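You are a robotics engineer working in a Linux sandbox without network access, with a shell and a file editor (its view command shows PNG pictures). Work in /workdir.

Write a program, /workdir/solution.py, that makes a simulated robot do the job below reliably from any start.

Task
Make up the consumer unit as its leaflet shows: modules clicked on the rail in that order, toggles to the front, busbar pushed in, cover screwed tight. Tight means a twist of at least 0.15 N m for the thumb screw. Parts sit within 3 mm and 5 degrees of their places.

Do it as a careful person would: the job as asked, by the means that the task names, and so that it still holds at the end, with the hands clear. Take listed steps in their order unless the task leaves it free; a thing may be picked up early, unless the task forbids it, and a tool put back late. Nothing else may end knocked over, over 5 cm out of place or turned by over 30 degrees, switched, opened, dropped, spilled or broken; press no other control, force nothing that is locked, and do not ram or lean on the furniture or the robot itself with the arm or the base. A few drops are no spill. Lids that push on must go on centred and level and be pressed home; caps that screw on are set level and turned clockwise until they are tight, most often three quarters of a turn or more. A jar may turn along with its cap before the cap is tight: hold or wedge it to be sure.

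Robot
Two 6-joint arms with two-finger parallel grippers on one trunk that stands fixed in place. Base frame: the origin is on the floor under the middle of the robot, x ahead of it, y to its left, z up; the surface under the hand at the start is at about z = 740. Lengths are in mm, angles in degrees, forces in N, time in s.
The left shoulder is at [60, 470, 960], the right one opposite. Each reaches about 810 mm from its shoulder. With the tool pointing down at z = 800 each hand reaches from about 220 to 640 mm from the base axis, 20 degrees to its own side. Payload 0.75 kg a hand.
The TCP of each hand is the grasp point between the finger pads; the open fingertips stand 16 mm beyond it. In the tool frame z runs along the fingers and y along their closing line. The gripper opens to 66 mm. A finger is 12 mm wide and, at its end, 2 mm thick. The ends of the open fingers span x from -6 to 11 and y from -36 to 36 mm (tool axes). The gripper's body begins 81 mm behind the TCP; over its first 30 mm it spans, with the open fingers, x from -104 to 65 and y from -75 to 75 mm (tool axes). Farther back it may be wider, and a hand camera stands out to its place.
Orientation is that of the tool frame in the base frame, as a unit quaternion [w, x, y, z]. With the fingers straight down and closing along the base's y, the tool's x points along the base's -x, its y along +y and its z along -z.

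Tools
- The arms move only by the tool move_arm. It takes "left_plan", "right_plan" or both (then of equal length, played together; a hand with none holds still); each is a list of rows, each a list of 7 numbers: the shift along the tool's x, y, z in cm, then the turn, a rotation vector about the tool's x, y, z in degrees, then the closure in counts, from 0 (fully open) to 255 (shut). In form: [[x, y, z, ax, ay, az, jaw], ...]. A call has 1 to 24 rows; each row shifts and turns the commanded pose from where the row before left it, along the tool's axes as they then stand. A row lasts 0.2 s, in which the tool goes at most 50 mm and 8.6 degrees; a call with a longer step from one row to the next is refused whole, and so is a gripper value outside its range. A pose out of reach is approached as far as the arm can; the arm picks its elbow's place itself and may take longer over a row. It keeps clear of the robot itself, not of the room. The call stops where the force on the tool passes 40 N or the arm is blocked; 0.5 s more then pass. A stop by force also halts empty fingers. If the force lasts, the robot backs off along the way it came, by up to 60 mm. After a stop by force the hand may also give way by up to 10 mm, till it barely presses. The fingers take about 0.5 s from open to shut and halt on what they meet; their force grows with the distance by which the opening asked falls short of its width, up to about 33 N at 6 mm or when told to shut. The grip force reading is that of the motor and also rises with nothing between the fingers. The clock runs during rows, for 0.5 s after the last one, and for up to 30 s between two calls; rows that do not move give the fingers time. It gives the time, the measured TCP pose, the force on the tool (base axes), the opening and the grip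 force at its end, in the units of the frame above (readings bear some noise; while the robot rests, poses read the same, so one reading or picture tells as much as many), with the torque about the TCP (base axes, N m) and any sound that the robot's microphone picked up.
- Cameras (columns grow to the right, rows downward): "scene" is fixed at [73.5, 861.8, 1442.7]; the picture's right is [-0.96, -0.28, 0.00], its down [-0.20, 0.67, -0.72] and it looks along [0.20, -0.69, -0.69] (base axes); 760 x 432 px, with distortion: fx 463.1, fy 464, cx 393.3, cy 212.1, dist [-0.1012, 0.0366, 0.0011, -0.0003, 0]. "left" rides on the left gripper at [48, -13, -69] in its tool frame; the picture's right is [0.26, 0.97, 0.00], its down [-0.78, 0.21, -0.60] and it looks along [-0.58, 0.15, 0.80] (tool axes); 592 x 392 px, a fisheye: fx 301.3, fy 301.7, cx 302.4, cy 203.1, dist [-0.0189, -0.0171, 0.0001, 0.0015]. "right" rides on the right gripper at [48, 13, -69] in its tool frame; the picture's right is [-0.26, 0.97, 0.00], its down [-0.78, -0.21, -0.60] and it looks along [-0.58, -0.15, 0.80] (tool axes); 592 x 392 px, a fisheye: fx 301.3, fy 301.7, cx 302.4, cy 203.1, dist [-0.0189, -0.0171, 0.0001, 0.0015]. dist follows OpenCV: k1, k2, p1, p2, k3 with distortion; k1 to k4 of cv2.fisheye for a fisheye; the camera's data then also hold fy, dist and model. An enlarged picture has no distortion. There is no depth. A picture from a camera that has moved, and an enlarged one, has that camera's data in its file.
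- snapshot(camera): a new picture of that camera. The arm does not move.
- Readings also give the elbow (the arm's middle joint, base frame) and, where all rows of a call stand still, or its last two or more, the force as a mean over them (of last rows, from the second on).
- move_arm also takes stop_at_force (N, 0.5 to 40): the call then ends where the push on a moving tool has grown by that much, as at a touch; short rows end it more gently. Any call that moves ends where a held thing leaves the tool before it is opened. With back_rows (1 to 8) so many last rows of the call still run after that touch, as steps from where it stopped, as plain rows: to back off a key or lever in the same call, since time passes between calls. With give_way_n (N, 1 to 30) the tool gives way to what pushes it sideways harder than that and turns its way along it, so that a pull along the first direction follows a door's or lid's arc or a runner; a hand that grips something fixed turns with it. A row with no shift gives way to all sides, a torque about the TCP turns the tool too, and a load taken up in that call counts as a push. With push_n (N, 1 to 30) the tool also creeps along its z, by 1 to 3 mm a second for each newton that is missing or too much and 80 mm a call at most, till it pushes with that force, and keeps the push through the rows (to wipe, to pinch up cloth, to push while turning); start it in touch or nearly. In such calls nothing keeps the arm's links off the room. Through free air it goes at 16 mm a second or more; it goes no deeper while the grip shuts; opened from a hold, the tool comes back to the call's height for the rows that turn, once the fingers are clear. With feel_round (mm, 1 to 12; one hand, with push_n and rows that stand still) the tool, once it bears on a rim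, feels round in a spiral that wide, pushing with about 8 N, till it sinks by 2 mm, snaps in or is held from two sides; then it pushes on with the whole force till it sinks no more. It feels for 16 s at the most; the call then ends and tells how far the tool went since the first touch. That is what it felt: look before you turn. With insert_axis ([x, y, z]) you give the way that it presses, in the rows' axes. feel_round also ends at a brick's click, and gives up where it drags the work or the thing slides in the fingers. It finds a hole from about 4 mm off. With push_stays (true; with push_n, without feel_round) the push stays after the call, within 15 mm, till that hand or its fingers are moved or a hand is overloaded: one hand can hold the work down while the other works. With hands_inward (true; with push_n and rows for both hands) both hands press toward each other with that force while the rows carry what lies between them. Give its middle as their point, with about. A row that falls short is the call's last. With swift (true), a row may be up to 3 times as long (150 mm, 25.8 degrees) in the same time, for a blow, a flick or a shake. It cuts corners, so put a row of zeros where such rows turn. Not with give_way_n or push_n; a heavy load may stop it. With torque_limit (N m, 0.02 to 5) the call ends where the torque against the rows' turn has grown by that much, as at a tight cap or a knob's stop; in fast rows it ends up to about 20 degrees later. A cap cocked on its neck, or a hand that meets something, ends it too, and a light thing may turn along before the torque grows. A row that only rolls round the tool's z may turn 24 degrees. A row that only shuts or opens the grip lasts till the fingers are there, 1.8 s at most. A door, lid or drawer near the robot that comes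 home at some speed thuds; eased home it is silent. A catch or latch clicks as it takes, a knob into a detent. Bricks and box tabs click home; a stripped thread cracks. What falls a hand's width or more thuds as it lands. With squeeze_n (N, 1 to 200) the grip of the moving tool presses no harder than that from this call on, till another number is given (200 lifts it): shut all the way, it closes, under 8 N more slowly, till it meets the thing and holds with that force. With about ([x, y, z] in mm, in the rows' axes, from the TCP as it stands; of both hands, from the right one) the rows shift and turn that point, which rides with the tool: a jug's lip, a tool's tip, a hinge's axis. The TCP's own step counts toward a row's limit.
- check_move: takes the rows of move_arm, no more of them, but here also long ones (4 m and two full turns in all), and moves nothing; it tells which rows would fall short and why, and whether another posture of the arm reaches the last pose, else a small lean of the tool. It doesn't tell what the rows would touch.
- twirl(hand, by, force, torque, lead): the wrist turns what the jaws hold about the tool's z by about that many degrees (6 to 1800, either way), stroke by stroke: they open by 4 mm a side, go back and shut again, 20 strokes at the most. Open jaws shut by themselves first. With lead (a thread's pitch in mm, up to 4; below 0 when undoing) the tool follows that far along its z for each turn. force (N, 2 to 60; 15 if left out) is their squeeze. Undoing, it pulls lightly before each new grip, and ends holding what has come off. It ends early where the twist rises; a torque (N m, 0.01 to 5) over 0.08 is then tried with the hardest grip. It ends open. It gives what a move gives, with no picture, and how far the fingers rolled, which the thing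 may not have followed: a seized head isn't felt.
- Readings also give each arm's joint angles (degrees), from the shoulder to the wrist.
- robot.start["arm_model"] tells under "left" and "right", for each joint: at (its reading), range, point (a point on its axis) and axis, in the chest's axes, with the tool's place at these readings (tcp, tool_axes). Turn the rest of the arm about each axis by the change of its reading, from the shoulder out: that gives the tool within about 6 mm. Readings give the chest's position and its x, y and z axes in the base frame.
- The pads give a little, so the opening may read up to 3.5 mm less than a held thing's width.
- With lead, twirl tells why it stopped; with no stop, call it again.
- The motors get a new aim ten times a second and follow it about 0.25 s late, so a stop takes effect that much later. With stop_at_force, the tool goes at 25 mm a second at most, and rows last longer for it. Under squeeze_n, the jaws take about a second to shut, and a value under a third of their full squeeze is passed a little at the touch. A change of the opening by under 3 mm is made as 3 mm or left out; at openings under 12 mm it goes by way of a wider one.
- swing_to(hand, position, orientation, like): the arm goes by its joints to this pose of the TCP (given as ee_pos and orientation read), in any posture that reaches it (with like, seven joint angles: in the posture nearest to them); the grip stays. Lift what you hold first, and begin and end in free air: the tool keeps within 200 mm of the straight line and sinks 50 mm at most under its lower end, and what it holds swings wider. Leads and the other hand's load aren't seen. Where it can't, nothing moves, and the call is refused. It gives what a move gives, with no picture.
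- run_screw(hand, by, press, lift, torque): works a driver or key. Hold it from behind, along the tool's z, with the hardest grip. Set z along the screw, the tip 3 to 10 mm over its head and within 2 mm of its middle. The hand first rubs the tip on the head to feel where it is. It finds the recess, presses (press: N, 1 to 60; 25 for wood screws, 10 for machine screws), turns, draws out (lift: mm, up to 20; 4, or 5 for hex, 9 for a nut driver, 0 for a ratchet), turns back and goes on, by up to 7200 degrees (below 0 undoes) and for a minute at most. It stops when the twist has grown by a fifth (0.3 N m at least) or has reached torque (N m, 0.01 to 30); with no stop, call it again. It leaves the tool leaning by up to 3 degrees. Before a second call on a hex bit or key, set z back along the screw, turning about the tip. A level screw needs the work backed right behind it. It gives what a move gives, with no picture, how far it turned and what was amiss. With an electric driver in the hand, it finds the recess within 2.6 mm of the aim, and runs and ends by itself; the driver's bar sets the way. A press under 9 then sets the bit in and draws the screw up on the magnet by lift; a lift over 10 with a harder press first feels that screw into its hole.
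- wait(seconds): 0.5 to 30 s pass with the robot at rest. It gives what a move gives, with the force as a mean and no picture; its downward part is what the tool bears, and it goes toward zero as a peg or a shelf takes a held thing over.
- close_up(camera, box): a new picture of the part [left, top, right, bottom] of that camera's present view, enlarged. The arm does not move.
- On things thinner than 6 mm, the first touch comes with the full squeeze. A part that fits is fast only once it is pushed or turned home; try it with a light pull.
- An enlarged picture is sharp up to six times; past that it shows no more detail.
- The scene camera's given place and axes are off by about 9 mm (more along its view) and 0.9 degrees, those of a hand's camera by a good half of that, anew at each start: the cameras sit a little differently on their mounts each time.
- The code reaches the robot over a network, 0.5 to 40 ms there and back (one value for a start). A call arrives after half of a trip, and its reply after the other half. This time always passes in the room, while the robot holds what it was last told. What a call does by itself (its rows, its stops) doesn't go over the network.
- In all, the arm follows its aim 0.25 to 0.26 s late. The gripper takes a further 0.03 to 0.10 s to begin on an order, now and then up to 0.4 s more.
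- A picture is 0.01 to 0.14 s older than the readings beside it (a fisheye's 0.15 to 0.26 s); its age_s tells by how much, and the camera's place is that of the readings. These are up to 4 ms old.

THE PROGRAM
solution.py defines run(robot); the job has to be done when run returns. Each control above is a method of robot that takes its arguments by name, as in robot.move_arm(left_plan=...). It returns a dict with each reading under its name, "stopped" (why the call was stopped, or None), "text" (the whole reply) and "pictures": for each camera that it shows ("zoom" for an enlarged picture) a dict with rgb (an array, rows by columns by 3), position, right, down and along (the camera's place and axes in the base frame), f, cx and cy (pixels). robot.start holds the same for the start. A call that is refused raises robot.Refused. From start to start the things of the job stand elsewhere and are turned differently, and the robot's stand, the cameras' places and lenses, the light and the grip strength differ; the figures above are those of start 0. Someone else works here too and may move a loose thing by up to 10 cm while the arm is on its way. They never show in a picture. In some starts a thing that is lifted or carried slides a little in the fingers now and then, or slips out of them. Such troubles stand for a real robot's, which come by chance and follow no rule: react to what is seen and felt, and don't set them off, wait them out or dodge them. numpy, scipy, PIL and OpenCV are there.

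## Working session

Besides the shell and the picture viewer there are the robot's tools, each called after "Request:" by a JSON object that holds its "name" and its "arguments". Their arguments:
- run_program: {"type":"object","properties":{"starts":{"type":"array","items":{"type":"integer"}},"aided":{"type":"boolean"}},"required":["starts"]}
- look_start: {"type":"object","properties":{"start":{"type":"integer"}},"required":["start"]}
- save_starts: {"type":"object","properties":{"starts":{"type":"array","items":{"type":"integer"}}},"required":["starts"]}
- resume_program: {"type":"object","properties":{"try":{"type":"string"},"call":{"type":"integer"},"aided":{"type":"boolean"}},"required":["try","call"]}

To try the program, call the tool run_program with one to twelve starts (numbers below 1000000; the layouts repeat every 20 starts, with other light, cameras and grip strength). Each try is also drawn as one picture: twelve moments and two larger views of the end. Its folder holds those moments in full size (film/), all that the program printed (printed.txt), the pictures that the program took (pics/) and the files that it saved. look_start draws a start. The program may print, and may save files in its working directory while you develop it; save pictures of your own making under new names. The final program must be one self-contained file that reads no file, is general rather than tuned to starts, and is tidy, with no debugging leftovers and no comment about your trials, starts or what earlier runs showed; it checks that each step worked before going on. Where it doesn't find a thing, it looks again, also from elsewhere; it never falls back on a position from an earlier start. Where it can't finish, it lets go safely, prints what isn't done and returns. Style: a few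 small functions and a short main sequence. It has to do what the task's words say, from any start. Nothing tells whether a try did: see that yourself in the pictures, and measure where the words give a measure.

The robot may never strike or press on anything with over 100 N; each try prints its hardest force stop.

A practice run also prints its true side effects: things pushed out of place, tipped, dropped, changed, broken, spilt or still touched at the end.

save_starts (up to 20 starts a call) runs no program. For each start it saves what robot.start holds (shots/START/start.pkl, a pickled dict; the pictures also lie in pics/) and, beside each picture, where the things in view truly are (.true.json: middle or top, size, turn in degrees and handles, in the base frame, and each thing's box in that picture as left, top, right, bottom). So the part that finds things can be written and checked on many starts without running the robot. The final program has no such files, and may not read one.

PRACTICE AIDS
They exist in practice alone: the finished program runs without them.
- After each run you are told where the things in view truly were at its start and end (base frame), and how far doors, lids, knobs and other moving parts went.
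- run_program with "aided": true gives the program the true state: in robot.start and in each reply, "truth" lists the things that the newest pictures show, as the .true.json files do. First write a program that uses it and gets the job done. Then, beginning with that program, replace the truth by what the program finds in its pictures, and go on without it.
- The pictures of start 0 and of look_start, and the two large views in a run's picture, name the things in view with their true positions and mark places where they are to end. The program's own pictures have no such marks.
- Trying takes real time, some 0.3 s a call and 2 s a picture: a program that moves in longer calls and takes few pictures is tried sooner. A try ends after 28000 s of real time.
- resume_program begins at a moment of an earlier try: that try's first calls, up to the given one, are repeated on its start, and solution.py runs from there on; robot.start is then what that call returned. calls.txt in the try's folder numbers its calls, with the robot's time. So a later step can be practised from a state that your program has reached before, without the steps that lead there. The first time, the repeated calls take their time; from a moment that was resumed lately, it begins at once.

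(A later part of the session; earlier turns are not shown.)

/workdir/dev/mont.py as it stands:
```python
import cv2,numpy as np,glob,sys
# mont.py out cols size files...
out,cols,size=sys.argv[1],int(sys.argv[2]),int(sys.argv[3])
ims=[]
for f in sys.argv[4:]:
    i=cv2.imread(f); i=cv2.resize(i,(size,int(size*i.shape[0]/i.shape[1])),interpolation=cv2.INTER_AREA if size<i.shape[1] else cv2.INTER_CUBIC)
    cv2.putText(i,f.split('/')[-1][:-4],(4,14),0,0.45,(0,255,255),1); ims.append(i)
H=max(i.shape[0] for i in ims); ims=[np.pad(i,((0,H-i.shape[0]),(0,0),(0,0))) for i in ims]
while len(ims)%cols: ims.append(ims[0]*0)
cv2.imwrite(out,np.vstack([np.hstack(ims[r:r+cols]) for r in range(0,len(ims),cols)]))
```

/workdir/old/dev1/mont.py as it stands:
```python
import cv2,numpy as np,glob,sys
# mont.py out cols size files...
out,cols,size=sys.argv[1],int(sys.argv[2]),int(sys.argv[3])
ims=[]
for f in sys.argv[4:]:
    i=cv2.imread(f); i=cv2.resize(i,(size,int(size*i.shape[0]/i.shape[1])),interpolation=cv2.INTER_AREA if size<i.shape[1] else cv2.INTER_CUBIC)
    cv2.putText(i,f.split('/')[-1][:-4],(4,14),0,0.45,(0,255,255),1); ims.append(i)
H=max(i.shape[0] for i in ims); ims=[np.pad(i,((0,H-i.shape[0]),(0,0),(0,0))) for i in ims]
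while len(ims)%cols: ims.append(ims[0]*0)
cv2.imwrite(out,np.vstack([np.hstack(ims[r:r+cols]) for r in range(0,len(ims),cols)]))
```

View /workdir/tmp/m.jpg

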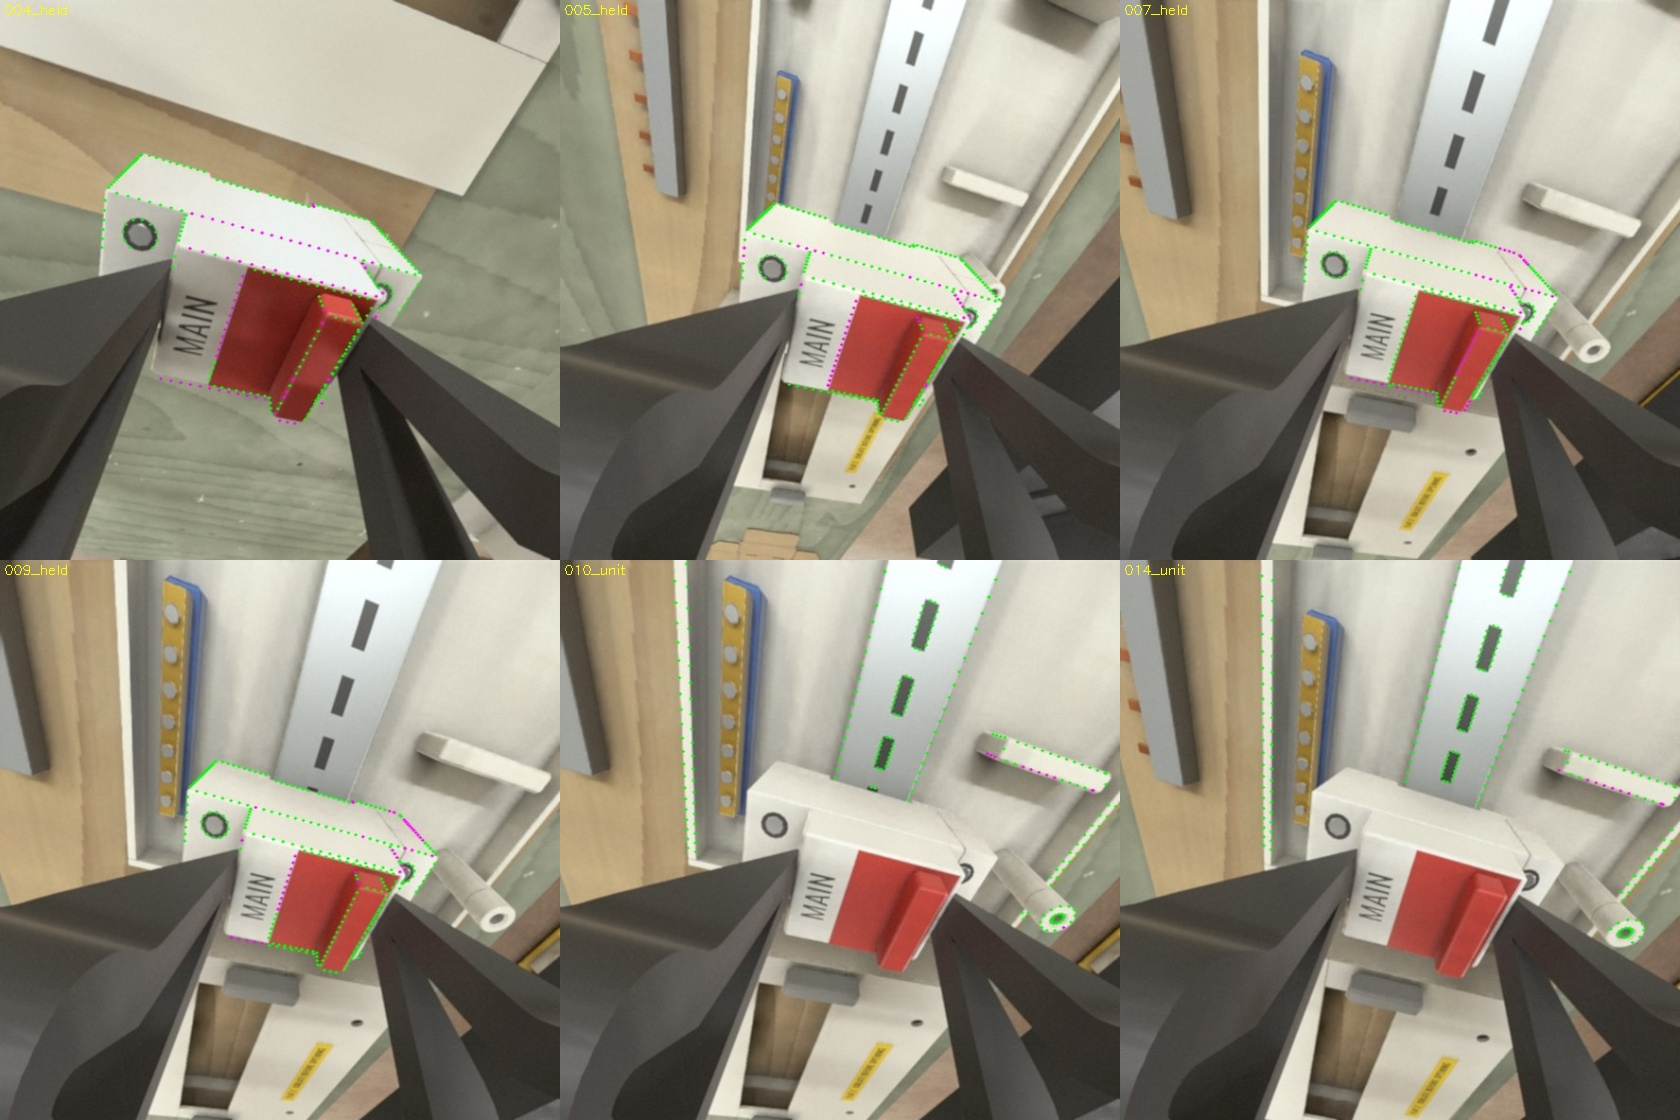

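```bash
cd /workdir; F='grep -v "^found\|refind unit\|^cal\|grip vs\|  settled"'; for s in 21 22 23 27 33; do echo "=== $s"; awk '/STEP 10 /,/STEP 11 /' runs/035_start$s/dev.log | grep -v "^found\|refind unit\|^cal\|grip vs\|  settled\|  held\|^ settled" | cut -c1-135 | uniq | head -42; done
```

```text
=== 21
STEP 10 push the busbar in
TAKE busbar left [512.97 334.28 749.91   0.     0.   -89.58] tool z [-0.  0. -1.] (13.5, 42, 0.0, True) t 860.5
  refind busbar 0.76 [ 1.48 -1.17 -2.19  0.38 -0.51 -0.33] 119
 off [-0.49  1.18 72.85 -1.23 -0.31  0.37]
 off [ 0.02  0.47 35.47 -0.17 -0.56  0.29]
 off [-0.15 -0.38 12.87  0.6  -0.39 -0.9 ]
 touch [ 2.77  3.13  6.65  0.95 -1.01 -0.19] [3.6, -2.3, 1.8] 899.2
 off [ 3.72  3.76  7.13  0.7  -0.49  0.09]
 touch [ 3.87  3.77  7.27  0.89 -0.9  -0.06] [1.5, 0.5, 0.3] 908.8
 off [ 5.65  5.58  8.09  0.79 -0.92  0.49]
 touch [ 0.95  0.04  2.4   0.05 -0.18 -0.16] [1.9, -3.3, 8.9] 916.5
 off [-0.45 -0.73  1.32  0.37 -0.13 -0.32]
  refind busbar 0.78 [ 0.61  0.89 -1.33 -0.26 -0.63  1.61] 134
 bar [ 16.66 -51.92  29.46   0.77  -0.33   1.47] tip [ 21.76 -65.86  73.15] [1.6, -1.7, 7.0]
  refind busbar 0.73 [-0.08  0.79 -1.17  0.95 -1.06  0.37] 136
 bar [ 16.65 -51.47  28.92   1.72   0.72   1.84] tip [ 19.25 -64.    36.14] [-0.4, 0.6, -9.3]
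  refind busbar 0.73 [ 1.32 -1.02 -1.19  0.69 -1.48  0.28] 138
 bar [ 16.99 -50.04  28.77   1.53   0.72   0.32] tip [ 21.84 -58.35  37.  ] [-7.1, 7.6, 1.6]
  refind busbar 0.73 [ 0.31  0.75 -0.71  0.61 -0.77  0.05] 140
 bar [ 16.66 -46.43  29.36   0.79   0.5    0.05] tip [ 21.68 -54.53  35.71] [-6.7, 6.9, 3.9]
  refind busbar 0.76 [ 0.92 -0.13 -0.75  0.15 -0.24  0.1 ] 142
 bar [ 16.97 -40.51  29.7    0.33  -0.06   0.08] tip [ 24.23 -48.33  36.87] [-6.8, 7.7, 2.9]
  refind busbar 0.81 [ 1.23 -0.44  0.78 -0.24 -0.76 -0.12] 144
 bar [ 16.86 -37.01  29.57   0.7   -0.2   -0.2 ] tip [ 22.44 -44.93  34.75] [-7.1, 8.6, 2.4]
  refind busbar 0.90 [-0.51  2.01  1.31 -0.35  0.01 -0.25] 146
 bar [ 14.93 -33.16  31.9   -0.18  -0.2   -0.12] tip [ 23.48 -41.04  36.2 ] [-13.1, 0.4, -7.1]
TROUBLE the busbar did not go in 960.0
  refind busbar 0.83 [ 0.03 -1.48 -0.57  0.79  1.02  0.08] 148
 bar [ 15.76 -33.87  32.18  -1.21   0.51   0.05] tip [ 20.5  -67.9   73.85] [1.6, -2.0, 6.3]
  refind busbar 0.89 [ 0.02 -1.13 -0.58  0.96 -0.17 -0.58] 150
 bar [ 17.18 -33.64  30.9   -1.14   1.56  -0.56] tip [ 19.87 -44.9   36.46] [-6.3, 4.7, 5.6]
  refind busbar 0.90 [-0.88  0.95 -0.61 -0.28  0.01 -0.26] 152
 bar [ 16.86 -33.59  29.41   0.09  -0.27  -0.31] tip [ 21.15 -41.22  35.29] [-9.3, 7.9, 3.9]
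  refind busbar 0.88 [ 0.24 -1.2  -0.03  0.91 -0.04 -0.43] 154
 bar [ 17.64 -33.4   30.03  -0.03   0.93  -0.35] tip [ 22.72 -41.14  35.79] [-11.5, 8.4, 2.8]
  refind busbar 0.90 [-0.24  0.14 -0.7  -0.04 -0.04 -0.25] 156
 bar [ 17.7  -33.5   29.08   0.    -0.06  -0.26] tip [ 23.2  -41.11  35.59] [-12.4, 8.7, 2.2]
  refind busbar 0.88 [ 0.08 -2.06  0.08  0.64 -0.01 -0.28] 158
 bar [ 19.73 -33.47  29.77   0.08   0.6   -0.48] tip [ 24.58 -41.07  35.79] [-10.7, 4.7, 6.0]
  refind busbar 0.91 [-0.02  1.38  0.31  0.15  0.17 -0.39] 160
 bar [ 18.28 -33.29  31.17  -0.2    0.13  -0.23] tip [ 21.04 -40.83  35.08] [-12.9, -4.7, -8.3]
CHECKPOINT 11 call 566
=== 22
STEP 10 push the busbar in
TAKE busbar left [480.05 206.85 747.56  -0.     0.   -90.05] tool z [-0. -0. -1.] (13.5, 42, 0.0, True) t 1457.1
  refind busbar 0.73 [ 2.32 -1.98 -1.6   0.78 -1.98  0.27] 209
 off [ 1.89  2.56 73.34 -1.45 -0.1   0.05]
 off [-1.26 -0.77 35.61 -0.56 -0.29 -0.12]
 off [-0.03 -1.24 12.64  0.69 -0.35 -0.29]
 touch [ 1.01  0.7   1.23 -0.28  0.18 -0.03] [-6.5, 8.0, 7.4] 1495.9
 off [ 1.69  2.54  1.13 -0.57  0.58 -0.  ]
  refind busbar 0.72 [ 0.68 -0.57 -0.49 -1.07 -0.15  0.06] 220
 bar [ 21.79 -48.21  32.38  -0.32  -1.18  -0.04] tip [ 22.38 -67.43  72.01] [0.4, 1.3, 3.4]
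TROUBLE the busbar lies askew 1506.5
TROUBLE no way to grip the busbar part was found 1513.4
TROUBLE no way to grip the busbar part was found 1539.8
TROUBLE no way to grip the busbar part was found 1556.2
TROUBLE no way to grip the busbar part was found 1579.0
TROUBLE no way to grip the busbar part was found 1596.9
TROUBLE no way to grip the busbar part was found 1623.4
FAILED push the busbar in
=== 23
STEP 10 push the busbar in
TAKE busbar left [459.68 352.62 750.47   0.     0.   -88.33] tool z [-0.  0. -1.] (13.5, 25, 3.0, True) t 790.7
  refind busbar 0.73 [ 0.48 -1.89 -1.97  0.19  0.21 -0.33] 141
 off [-0.76  0.6  68.94  0.12  0.35  0.01]
 off [ 1.36  0.92 36.63  0.52  0.39  0.26]
 off [ 0.37 -1.67 12.13  0.06  1.05 -0.04]
 touch [ 3.44  2.99  7.99  0.74 -1.03 -0.38] [1.2, -2.0, 5.6] 829.1
 off [ 3.41  4.56  8.37  1.03 -1.42 -0.41]
 touch [ 1.68  1.52  1.65  0.18 -0.12 -0.32] [-3.1, 2.0, 6.3] 836.7
 off [ 2.18  2.72  1.32 -0.17  0.55 -0.26]
 touch [ 3.03  4.24  8.21  0.9  -1.    0.27] [2.5, 0.3, 4.5] 847.9
 off [ 1.95  4.12  7.83  1.32 -0.89  0.27]
 touch [ 1.    1.15  1.8   0.05 -0.15 -0.03] [-2.1, 2.6, 8.2] 858.8
 off [ 1.8   2.47  2.02 -0.01  0.11 -0.03]
  refind busbar 0.77 [14.54  3.76  0.63 -0.43 -1.07 -0.17] 158
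 bar [ 17.52 -34.99  33.85   0.99  -0.83  -0.18] tip [ 18.58 -66.56  73.2 ] [1.8, -0.9, 5.8]
TROUBLE the left arm was stopped: stopped in row 2 (left hand): the force on the tool passed its limit at 63 N (the readings are from a
  refind busbar 0.80 [ 6.2  -0.48  0.16 -0.05 -2.26  0.34] 160
 bar [ 17.55 -29.39  33.58   3.09  -0.95   0.23] tip [ 18.91 -66.    70.32] [2.7, -0.2, 7.0]
TROUBLE the left arm was stopped: stopped in row 2 (left hand): the force on the tool passed its limit at 49 N (the readings are from a
ROOM screw left [459.18 246.4  752.47   0.     0.   -97.16] tool z [ 0.09  0.7  -0.71] (22.6, 36, 3.0, True)
  refind screw 0.79 [ 1.99 -1.2  -0.1   0.19 -0.44 -0.97] 161
 put down [-387.3   134.33   11.5    45.78  -77.49   31.15] 16.362231949545954
 above [ 0.18  0.77  8.17  0.16 -0.09 -0.35] 998.6
 touch [ 1.73 -0.73  0.64 -0.21 -0.51 -0.44] [-6.8, -7.3, 8.0] 1001.9
TROUBLE no way to grip the busbar part was found 1006.1
TROUBLE no way to grip the busbar part was found 1010.4
  refind busbar 0.90 [ 0.92  1.68  0.26 -0.07 -0.07  0.09] 164
 bar [ 18.36 -28.25  31.94   7.68  -0.33   0.01] tip [ 16.66 -66.57  68.36] [1.8, -0.9, 6.6]
TROUBLE the busbar lies askew 1154.0
TROUBLE no way to grip the busbar part was found 1159.1
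TROUBLE no way to grip the busbar part was found 1235.0
FAILED push the busbar in
=== 27
STEP 10 push the busbar in
TAKE busbar left [502.66 198.51 749.6   -0.     0.   -87.5 ] tool z [-0. -0. -1.] (13.5, 42, 0.0, True) t 1751.4
  refind busbar 0.71 [ 1.11 -0.94 -1.99  0.34 -0.65  0.07] 237
TROUBLE the fingers missed the busbar part 1769.4
TAKE busbar left [503.77 197.57 747.61   0.34  -0.65 -87.43] tool z [ 0.01  0.01 -1.  ] (13.5, 42, 0.0, True) t 1773.3
  refind busbar 0.74 [-5.91 -0.13 -0.57  0.36  0.16 -0.01] 238
 off [-1.72  1.95 72.39 -0.28  1.23 -0.24]
 off [ 0.83 -1.12 37.68 -2.54 -0.22  0.4 ]
 off [ 0.45  0.63 12.17 -0.32  0.49  0.33]
 touch [ 3.3   1.37  7.22  0.63 -0.85 -0.05] [-3.0, 2.1, 0.5] 1807.2
 off [ 4.38  2.18  8.94  0.31 -0.11  0.12]
 touch [-0.89  0.12  2.49 -0.   -0.01 -0.18] [1.0, -3.0, 7.2] 1815.6
 off [-3.43 -0.46  1.68 -0.02 -0.41 -0.37]
 touch [ 0.92  0.41  4.57  0.13 -0.52  0.04] [4.5, -6.7, 1.2] 1826.0
 off [ 0.92  0.33  5.99 -0.02 -0.62 -0.22]
 touch [ 0.2  -0.83  2.21 -0.29  0.35  0.12] [-1.8, 1.9, 8.0] 1835.2
 off [ 0.02 -1.74  1.55 -0.08 -0.02 -0.  ]
  refind busbar 0.74 [ 0.38  0.34 -0.36 -4.65 -2.44  0.4 ] 255
 bar [ 18.71 -53.02  33.21   2.04  -5.     0.15] tip [ 19.86 -66.54  76.05] [2.6, -2.1, 6.4]
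TROUBLE the busbar lies askew 1846.1
  refind busbar 0.76 [ 3.42  0.4  -0.    5.38 -3.62  0.45] 257
 bar [ 18.06 -52.58  28.76   3.63   0.9    0.25] tip [ 12.96 -69.7   69.85] [1.2, -2.8, 6.5]
  refind busbar 0.75 [-0.1  -0.8   0.84 -0.05  0.06 -0.17] 259
 bar [ 18.2  -52.67  28.6    3.63   0.74   0.09] tip [ 16.45 -64.66  34.76] [-2.0, 1.0, -8.7]
  refind busbar 0.75 [ 0.27 -0.03 -0.83  0.36 -0.12  0.38] 261
 bar [ 18.23 -51.28  29.39   0.15   0.4    0.4 ] tip [ 17.28 -59.33  36.68] [-5.7, 10.9, 1.7]
  refind busbar 0.73 [ 1.56  0.16 -0.72  0.37 -0.29  0.03] 263
 bar [ 18.08 -45.74  29.08   0.31   0.35  -0.03] tip [ 17.03 -53.77  36.32] [-6.4, 11.3, 1.8]
  refind busbar 0.79 [ 0.28  0.07 -0.8  -0.19 -0.08  0.02] 265
 bar [ 18.03 -42.15  29.25  -0.07  -0.09  -0.12] tip [ 16.99 -49.86  36.15] [-4.1, 5.7, 4.0]
  refind busbar 0.92 [13.15  1.82  0.43 -0.08 -0.13 -0.02] 267
 bar [ 16.96 -23.87  30.53   0.07  -0.03   0.27] tip [ 18.67 -44.78  34.9 ] [-6.0, 10.0, 3.8]
  refind busbar 0.94 [ 0.04 -1.65 -0.67  0.11  0.44 -0.25] 269
 bar [ 18.58 -33.54  29.68  -0.58   0.09  -0.27] tip [ 22.07 -40.87  36.02] [-12.3, 3.2, -6.9]
CHECKPOINT 11 call 1070
STEP 11 put the cover on
=== 33
STEP 10 push the busbar in
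TAKE busbar left [453.06 298.18 749.88  -0.     0.   -91.77] tool z [-0. -0. -1.] (13.5, 42, 0.0, True) t 1073.9
  refind busbar 0.72 [ 1.9  -1.34 -1.89  0.11 -0.56  0.5 ] 110
TROUBLE the fingers missed the busbar part 1091.6
TAKE busbar left [454.96 296.85 747.99   0.11  -0.56 -91.27] tool z [ 0.01  0.   -1.  ] (13.5, 42, 0.0, True) t 1095.6
  refind busbar 0.70 [-5.49 -0.07 -0.57  0.17  0.03 -0.25] 111
 off [-1.8   3.58 75.9   0.37  0.86  0.24]
 off [ 0.73 -0.23 35.34 -0.31 -0.05 -0.04]
 off [ 0.56 -0.65 11.98  0.41  0.47 -0.39]
 touch [ 2.14  1.72  4.62  0.48 -0.75  0.16] [2.4, -3.5, 2.4] 1128.5
 off [0.47 2.46 4.   0.51 0.39 0.42]
  refind busbar 0.80 [15.53 -4.53  0.12  0.66 -1.38  0.97] 122
 bar [ 25.19 -34.06  35.     1.71   0.63   1.16] tip [ 19.22 -63.88  75.66] [0.8, -1.2, 5.8]
TROUBLE the busbar lies askew 1140.3
TROUBLE no way to grip the busbar part was found 1174.5
TROUBLE no way to grip the busbar part was found 1188.0
TROUBLE no way to grip the busbar part was found 1211.1
TROUBLE no way to grip the busbar part was found 1225.6
ROOM screw left [ 450.95  192.92  751.88    0.      0.   -115.94] tool z [ 0.31  0.64 -0.71] (22.6, 36, 3.0, True)
  refind screw 0.71 [ 0.83 -1.21  2.35  0.07 -0.28  0.75] 123
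TROUBLE there is no room to put the screw part down 1281.9
FAILED push the busbar in
```

```bash
cd /workdir; python3 dev/mont.py tmp/m.jpg 3 600 runs/035_start27/ov/237_busbar.jpg runs/035_start33/ov/110_busbar.jpg runs/035_start23/ov/158_busbar.jpg runs/035_start33/ov/122_busbar.jpg runs/035_start27/ov/267_busbar.jpg runs/035_start22/ov/217_held.jpg
```

```text
(no output)
```

View /workdir/tmp/m.jpg

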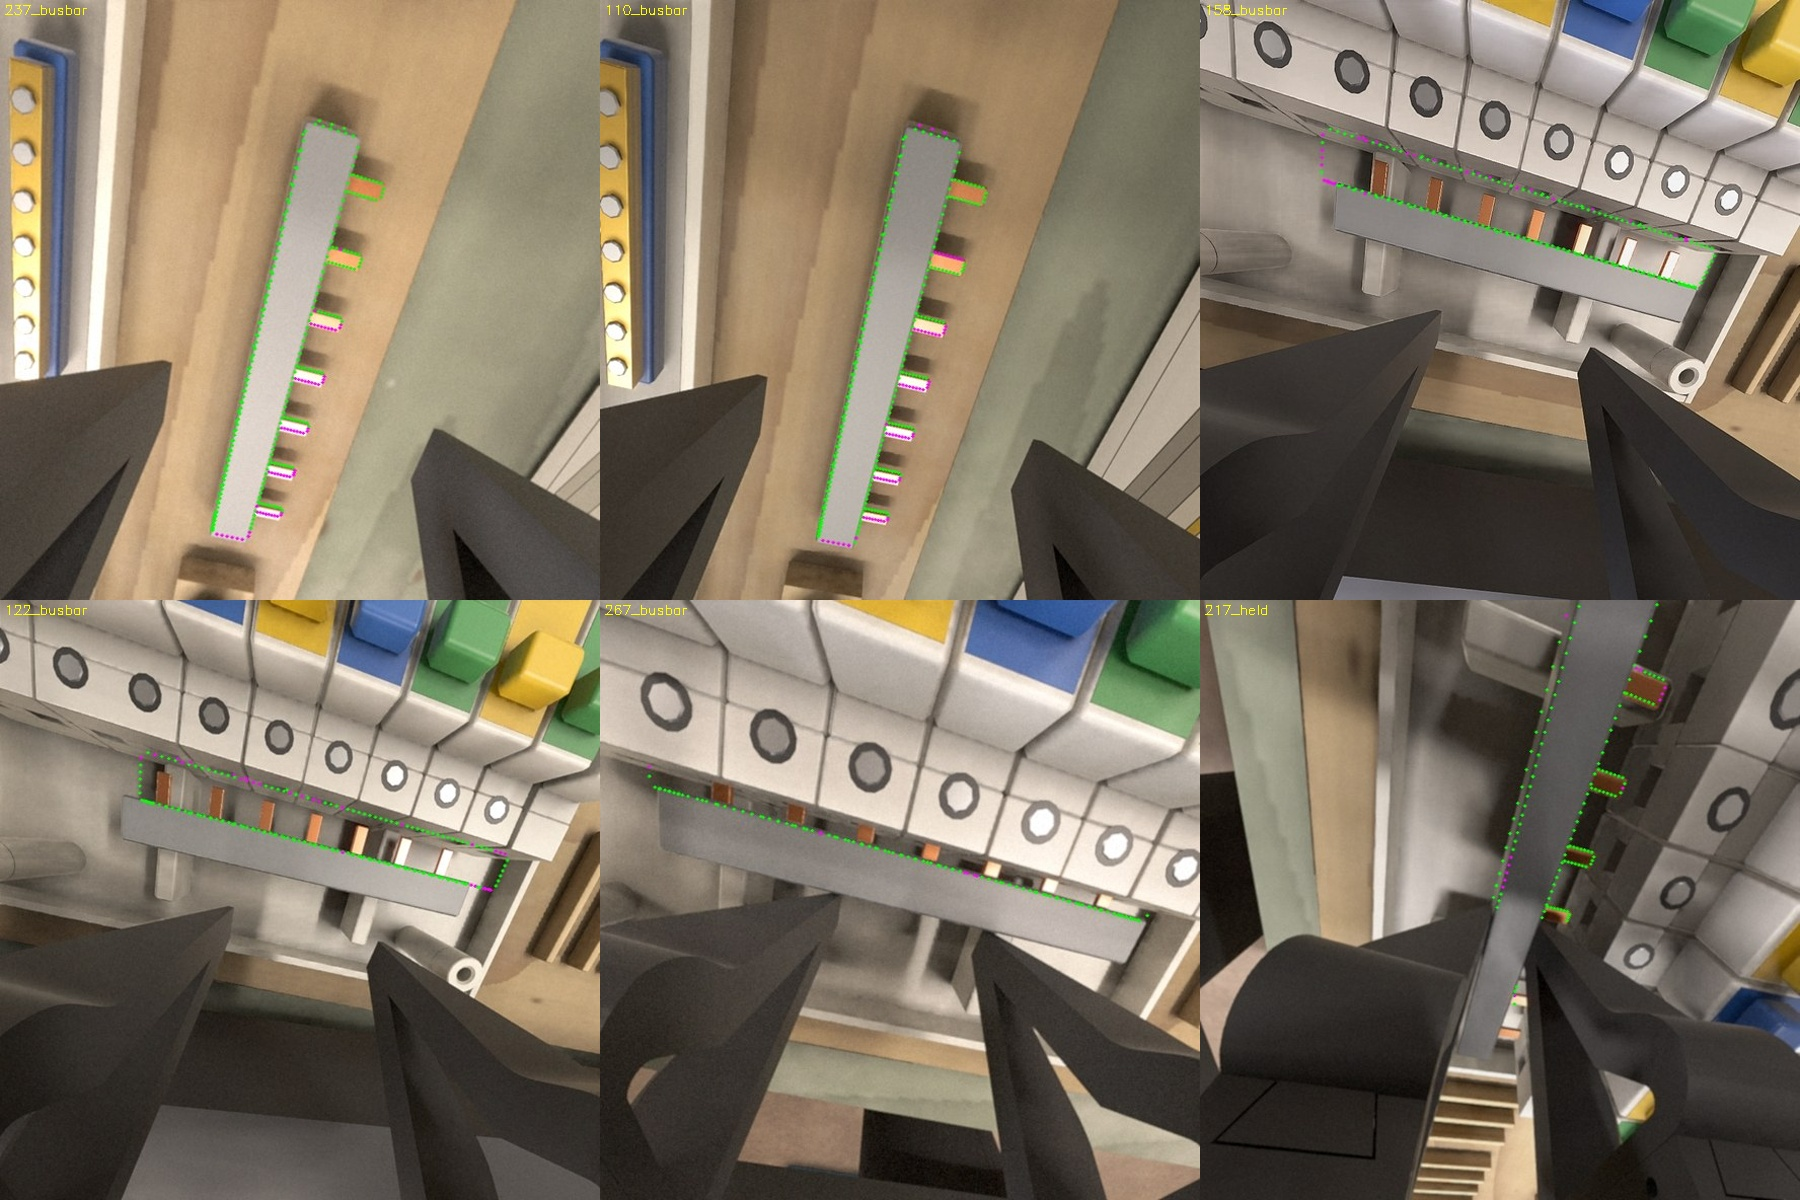

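```bash
cd /workdir; for s in 21 27; do echo "=== $s"; awk '/STEP 11 /,0' runs/035_start$s/dev.log | grep -v "^found\|^cal\|grip vs\|  settled\|stroke\|twist" | grep -v "refind unit 0.[89]\|held [a-z]* 0.[89]" | cut -c1-125 | uniq | head -75; done; grep "twist" runs/035_start27/dev.log | tr -d '\n' | sed 's/twist//g'
```

```text
=== 21
STEP 11 put the cover on
TAKE cover left [369.58 558.58 749.91   0.     0.   -90.3 ] tool z [-0.  0. -1.] (10, 30, 0, True) t 993.1
  refind cover 0.85 [ 1.15  0.04 -1.26  0.27  0.13  0.17] 161
TROUBLE the fingers missed the cover part 1007.7
TAKE cover left [370.73 558.62 748.65   0.27   0.13 -90.13] tool z [-0.  0. -1.] (10, 30, 0, True) t 1011.5
  refind cover 0.85 [ 0.18  1.76  0.81 -0.08  0.17 -0.17] 162
 off [-5.42  2.23 80.76  2.78  1.78 -0.21]
 off [ 0.75  2.58 51.41  0.06 -0.01 -0.32]
 off [ 0.27  0.42 31.98 -0.29  0.18  0.24]
 settled [ 0.08 -0.31 21.79 -0.27  0.17  0.15] 1036.8
 touch [ 0.55 -0.33  2.92 -0.27  0.06  0.16] [2.1, -0.8, 4.1] 1041.9
  held cover 0.79 [ 0.34 -0.77 -0.05  0.84  0.3   0.39] w 12.0 170
 off [ 0.71 -1.44  3.87 -0.75 -0.55 -0.15]
 slid [ 0.4   1.52  0.24  0.35 -0.24  0.41] [10.0, -1.4, -3.4]
 off [ 0.71 -1.54 -0.04 -1.68 -0.19 -0.24]
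 slid [ 1.12  1.99  3.77  1.1  -0.5  -0.33] [11.9, -3.0, -5.6]
 off [ 0.71  1.36  3.73  0.63  0.05 -0.62]
  refind cover 0.77 [-1.38  0.65  0.01  0.02  0.28  0.53] 176
  refind unit 0.79 [-1.83 -0.58 -0.58 -0.17 -0.08 -0.25] 177
 cover [ 0.35  1.84  6.05  0.85  0.26 -0.17]
TROUBLE the cover does not sit right 1055.9
TROUBLE no way to grip the cover part was found 1192.3
TROUBLE no way to grip the cover part was found 1352.2
TROUBLE no way to grip the cover part was found 1515.2
TROUBLE no way to grip the cover part was found 1671.7
TROUBLE no way to grip the cover part was found 1828.9
FAILED put the cover on
=== 27
STEP 11 put the cover on
TAKE cover left [356.06 446.5  749.6   -0.     0.   -87.2 ] tool z [-0. -0. -1.] (10, 30, 0, True) t 1958.0
  refind cover 0.85 [-0.71 -1.01 -0.8   0.18  0.33 -0.42] 270
 off [-4.66  2.29 82.09  0.88  0.19  0.  ]
 off [-0.45 -2.56 51.65 -0.97 -0.09 -0.55]
  refind unit 0.77 [ 0.38 -0.79  2.04 -0.25 -0.16 -0.07] 277
 off [ 1.18  0.44 30.99 -0.02  0.17  0.04]
 settled [-0.54 -0.17 22.06 -0.11  0.1  -0.11] 1994.7
 touch [ 2.7   3.87 17.92  1.25 -0.94 -0.14] [0.8, -0.1, 3.0] 1999.9
 off [ 2.15  4.75 18.09  1.88 -0.49  0.01]
 slid [ 1.31  0.24  3.17  0.2  -0.08 -0.1 ] [-2.7, 1.7, 3.1]
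  refind unit 0.75 [-0.68 -0.16 -1.72 -0.12 -0.04 -0.29] 281
 off [ 1.57  0.75  5.4  -0.27 -0.52  0.29]
 slid [ 1.47  2.38  4.54  0.34 -0.54  0.16] [9.3, -4.9, -3.9]
  refind unit 0.76 [ 1.64 -0.55  0.96 -0.19 -0.07  0.04] 283
 off [ 1.21  0.52  4.87 -0.16 -0.78 -0.04]
 slid [ 1.7   2.    8.26  0.76 -0.75 -0.07] [5.2, -2.8, -5.1]
  refind unit 0.77 [-0.32  0.19 -1.08  0.   -0.01  0.11] 285
 off [ 1.78  2.    9.14  0.5  -0.82 -0.18]
  refind unit 0.79 [-1.18  0.24 -0.32  0.28  0.07  0.24] 287
 off [ 6.25  9.4  43.78  2.69 -0.74 -0.45]
 settled [-0.23  0.44 23.22 -0.18 -0.24  0.  ] 2028.4
 touch [ 0.66 -0.38  4.88 -0.39 -0.45 -0.05] [1.6, -1.0, 4.8] 2033.6
  refind unit 0.76 [ 1.69 -0.99  0.84 -0.2  -0.2  -0.33] 289
 off [-0.42 -1.87  4.25 -0.31 -0.14  0.17]
 slid [ 0.73  1.35  2.01  0.42 -0.34 -0.06] [-3.2, 4.7, 3.9]
  refind unit 0.76 [ 0.11 -0.07  0.55 -0.12 -0.09 -0.12] 291
 off [ 0.81 -0.56  2.09 -0.85 -0.57 -0.04]
  refind cover 0.82 [-0.86  0.49 -2.37  0.43  0.36  0.09] 292
  refind unit 0.73 [-0.76  0.82 -2.12  0.07 -0.11  0.03] 293
 cover [ 0.89 -0.12  0.95 -1.32 -0.12  0.25]
CHECKPOINT 12 call 1109
STEP 12 stand the right screw
TAKE screw left [510.5   40.16 751.6    0.    -0.   152.42] tool z [ 0.23 -0.12 -0.97] (22.6, 36, 1.0, True) t 2045.7
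  refind screw 0.85 [ 0.63 -0.15  2.13 -0.07 -0.15 -0.83] 294
  refind unit 0.66 [ 3.64  1.03 -0.12  0.05  0.06 -0.52] 297
 off [-0.04 -2.01 43.08  0.65  0.04 -0.22]
  refind unit 0.63 [-0.35 -0.79  1.55 -0.03  0.12 -0.11] 299
 off [ 0.94  0.91 22.34  0.01 -0.32 -0.52]
  refind unit 0.65 [-1.32  0.48  0.71  0.08  0.42  0.62] 301
 off [-2.16  0.81 13.56  0.34  0.13 -0.96]
 settled [ 0.64 -0.52 12.9   0.1  -0.21 -0.13] 2095.5
 touch [ 4.74  1.7  11.28  0.97 -1.67 -0.25] [0.8, -2.6, 5.1] 2098.9
 slid [ 1.3  -2.09  0.78  0.06 -0.84 -0.71] [-10.5, 15.0, 5.7]
 press 8 [ 1.21 -1.91  0.7   0.06 -0.79 -0.61] [-4.8, 6.9, 14.5] snap
 pull 2.0814624606390453 [-0.48 -2.18  2.88 -0.48 -0.05  0.24] [-1.1, -0.4, -9.0]
CHECKPOINT 13 call 1139
STEP 13 start the right screw
  refind unit 0.70 [-0.63  1.32 -1.3   0.1   0.33 -0.03] 302
  refind screw 0.76 [-1.36 -0.9   4.56  0.8  -0.49 -0.75] 303
 knob [ 85.86 -73.41  59.55   0.52   0.78  -0.75]
CHECKPOINT 14 call 1158
STEP 14 stand the left screw
TAKE screw left [507.85  93.56 751.6    0.     0.   -17.51] tool z [-0.  0. -1.] (22.6, 36, 0.0, True) t 2146.1
  refind screw 0.85 [ 0.48 -0.48 -0.13 -0.18 -0.36 -2.09] 304
  held screw 0.78 [ 0.02  0.28 -0.34 -0.69  0.04  0.14] w 21.6 306
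  refind unit 0.66 [-2.23 -1.43  0.19  0.04 -0.05 -1.06] 307
 off [-1.39 -0.1  37.88  0.46  0.8   0.59]
  held screw 0.78 [ 0.14 -0.04 -0.19  0.11  0.1  -0.06] w 21.6 308
  refind unit 0.66 [ 0.22 -0.51  1.1   0.05  0.03 -0.05] 309
 off [-1.19 -1.43 20.38  0.19  0.48  0.65]
  refind unit 0.67 [-0.46 -0.17  0.01 -0.04  0.1  -0.03] 311
 off [-1.1   0.35 13.92  0.05 -0.16 -0.29]
 settled [ 0.35 -0.31 10.81 -0.27  0.16 -0.1 ] 2193.9
 touch [ 3.98  2.53  8.27  0.88 -1.03 -0.19] [2.1, -1.5, 4.0] 2197.2
 slid [ 3.33  1.75  3.4   0.69 -0.82  0.11] [-6.8, 3.9, 3.7]
 press 8 [ 3.28  1.71  3.2   0.67 -0.8   0.11] [-0.5, -1.2, 13.7] snap
 pull 4.688032140495352 [-0.51 -1.13  8.09 -0.08  0.02  0.17] [-1.5, 0.1, -9.9]
CHECKPOINT 15 call 1188
STEP 15 tighten the left screw
  refind unit 0.68 [ 0.34 -0.22  0.28 -0.22  0.01  0.26] 312
  refind screw 0.78 [-2.14 -0.15  3.92  0.07  0.19  0.27] 313
 knob [-84.89 -74.17  58.91  -0.19   0.07   0.28]
  refind unit 0.68 [-1.9   2.2  -1.66  0.12 -0.22  0.94] 314
  refind screw 0.82 [ 0.24  1.02 -1.85  0.71 -0.46  0.3 ] 315
   0.080   0.091   0.080   0.287   0.079   0.052   0.356
```

```bash
cd /workdir; grep -h "grip_width\|w " runs/035_start21/calls.log | awk '$2>1005 && $2<1008' | cut -c1-170;  grep -h "w " runs/035_start27/calls.log | awk '$2>1768 && $2<1770' | cut -c1-170; grep -h "w " runs/035_start33/calls.log | awk '$2>1090 && $2<1092' | cut -c1-170; echo == 26; grep -v "^cal\|refind unit\|  settled\|above\|touch\|grip vs\|  held [a-z]* 0.[789]\|refind [a-z]* 0.[789]" runs/035_start26/dev.log | awk '/STEP 1 /,0' | grep -v "^found [^r]" | cut -c1-160; grep "found red" runs/035_start26/dev.log | head -1; echo == 30;  awk '/STEP 2 /,0' runs/035_start30/dev.log | cut -c1-160 | head -24
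```

```text
571 1005.4 move_arm {'left_plan': 6} [377.5, 677.5, 811.0] F [2.8, 2.7, 5.9] M [-0.18, 0.27, 0.05] w 30.0 0.1 
572 1006.4 move_arm {'left_plan': 2} [376.7, 676.4, 806.5] F [2.0, 1.5, 5.5] M [-0.21, 0.22, 0.05] w 30.0 0.0 
573 1007.7 move_arm {'left_plan': 1} [376.6, 675.4, 805.1] F [1.2, 2.0, 6.1] M [-0.35, 0.29, 0.05] w 23.6 24.4 
980 1768.5 move_arm {'left_plan': 2} [494.1, 179.7, 767.6] F [1.1, -0.4, 4.2] M [0.22, 0.2, -0.09] w 41.7 0.0 
981 1769.4 move_arm {'left_plan': 1} [494.4, 179.8, 767.2] F [5.1, -4.5, 7.5] M [0.34, 0.36, 0.0] w 23.0 33.5 
574 1090.6 move_arm {'left_plan': 2} [449.1, 285.3, 767.0] F [4.5, -1.0, 4.3] M [0.08, 0.3, 0.04] w 42.1 0.1 
575 1091.6 move_arm {'left_plan': 1} [448.8, 285.4, 766.7] F [1.4, -0.2, 6.5] M [-0.05, 0.03, 0.03] w 23.0 33.0 
== 26
STEP 1 click the red module on
ROOM yellow right [ 409.74 -271.2   748.23   -0.     -0.    -89.27] tool z [ 0. -0. -1.] (44.8, 62, 0, True)
 put down [ 200. -123.    0.    0.   -0.  -90.] 10.284174269598235
ROOM blue right [ 273.16 -228.18  748.23   -0.      0.    -89.07] tool z [-0. -0. -1.] (44.8, 62, 0.0, False)
  held blue 0.69 [ 2.63 -0.02 -2.46 -0.01  0.78 -0.1 ] w 44.1 4
 put down [140. -23.   0.   0.  -0. 180.] 11.625590531715039
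ROOM blank right [ 409.45 -226.04  748.23   -0.     -0.    -89.28] tool z [ 0. -0. -1.] (44.8, 62, 0.0, False)
 put down [200.  -3.   0.   0.  -0.  90.] 29.431685019153885
ROOM green left [ 273.02 -177.86  748.23   -0.     -0.    -89.09] tool z [ 0.01 -0.67 -0.74] (44.8, 62, 1.5, False)
 put down [-160.  117.    0.   -0.   -0.  120.] 10.624762381913857
ROOM blue right [ 408.74 -175.82  748.23   -0.     -0.    -89.24] tool z [ 0. -0. -1.] (44.8, 62, 0, True)
 put down [220. 137.   0.   0.  -0. -90.] 31.18946893325493
ROOM black left [ 272.46 -118.    748.23    0.     -0.    -89.42] tool z [ 0.   -0.37 -0.93] (44.8, 62, 1, False)
 put down [-340.  107.    0.    0.   -0.  -90.] 10.011849068851353
ROOM green left [ 407.68 -125.69  748.23   -0.     -0.    -89.35] tool z [ 0.01 -0.67 -0.74] (44.8, 62, 1.5, False)
 put down [-80.  87.   0.   0.  -0. -90.] 11.924329860816028
ROOM blank left [327.53 -78.22 748.23  -0.     0.     0.4 ] tool z [ 0.37  0.   -0.93] (44.8, 62, 1, False)
 put down [-320.   -3.    0.    0.   -0.  -90.] 10.022281628288628
TROUBLE the red part could not be brought into the left hand 371.1
TROUBLE no way to grip the red part was found 374.2
found red 8 3 0.84 [ 299.77 -309.86  765.93  -85.89  -89.92   43.29]
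TAKE red right [ 299.77 -309.86  765.93  -85.89  -89.92   43.29] tool z [-0.24 -0.28 -0.93] (44.8, 62, 2, False) t 487.2
TROUBLE the right arm was stopped: stopped in row 8 (right hand): the held thing left the tool; the commanded pose is now the measured one 522.4
TROUBLE no red part was found 631.5
TROUBLE no red part was found 770.8
TROUBLE no red part was found 907.0
TROUBLE no red part was found 1040.8
FAILED click the red module on
found red 8 3 0.85 [ 300.14 -310.04  765.93  -98.69  -36.71   -8.62]
== 30
STEP 2 click the black module on
ROOM blue right [ 296.92 -212.2   747.99   -0.     -0.    -89.94] tool z [ 0. -0. -1.] (44.8, 62, 0, True)
  refind blue 0.77 [-0.97  0.22  0.8   0.47 -0.04 -0.34] 15
  settled [-0.4  -0.59 -0.37  0.02  0.18 -0.18]
  held blue 0.81 [ 0.93  0.73 -0.4  -0.86  0.75 -0.33] w 44.3 16
  grip vs plan [ 1.23 -0.23 -1.37  0.79  0.54 -0.43]
 put down [ 180. -123.    0.   -0.    0.  -90.] 11.784616119021605
 above [ 0.95  0.3   8.18  0.13 -0.4  -0.16] 215.6
 touch [ 0.03  0.59  2.51  0.02 -0.3  -0.21] [-1.3, -3.4, 5.2] 218.9
TAKE black right [ 243.96 -273.92  765.69 -112.54   26.5   -26.5 ] tool z [-0.57  0.   -0.82] (44.8, 62, 2, False) t 222.5
  refind black 0.77 [-1.33  2.92  0.48  0.06 -0.01 -0.46] 17
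  settled [ 0.56 -0.3  -0.1   0.09 -0.15  0.12]
  held black 0.73 [-3.07 -0.23 -0.04 -0.07  0.17 -0.51] w 44.6 18
  grip vs plan [-2.37  0.83  2.69 -0.37 -0.04 -0.04]
 put down [480. -93.  -9.  -0.   0. 120.] 36.20836308880085
TROUBLE the right arm was stopped: stopped in row 10 (right hand): the force on the tool passed its limit at 46 N (the readings are from after the stop); the co
 put down [480. -93.  -9.  -0.   0. 120.] 2.0015367133389903
TROUBLE the right arm was stopped: stopped in row 8 (right hand): the force on the tool passed its limit at 58 N (the readings are from after the stop); the com
 put down [480. -93.  -9.  -0.   0. 120.] 2.0015367133389903
TROUBLE the right arm was stopped: stopped in row 8 (right hand): the force on the tool passed its limit at 57 N (the readings are from after the stop); the com
 put down [480. -93.  -9.  -0.   0. 120.] 2.0015367133389903
TROUBLE the right arm was stopped: stopped in row 8 (right hand): the force on the tool passed its limit at 46 N (the readings are from after the stop); the com
 put down [480. -93.  -9.  -0.   0. 120.] 2.0015367133389903
TROUBLE the right arm was stopped: stopped in row 8 (right hand): the force on the tool passed its limit at 48 N (the readings are from after the stop); the com
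```

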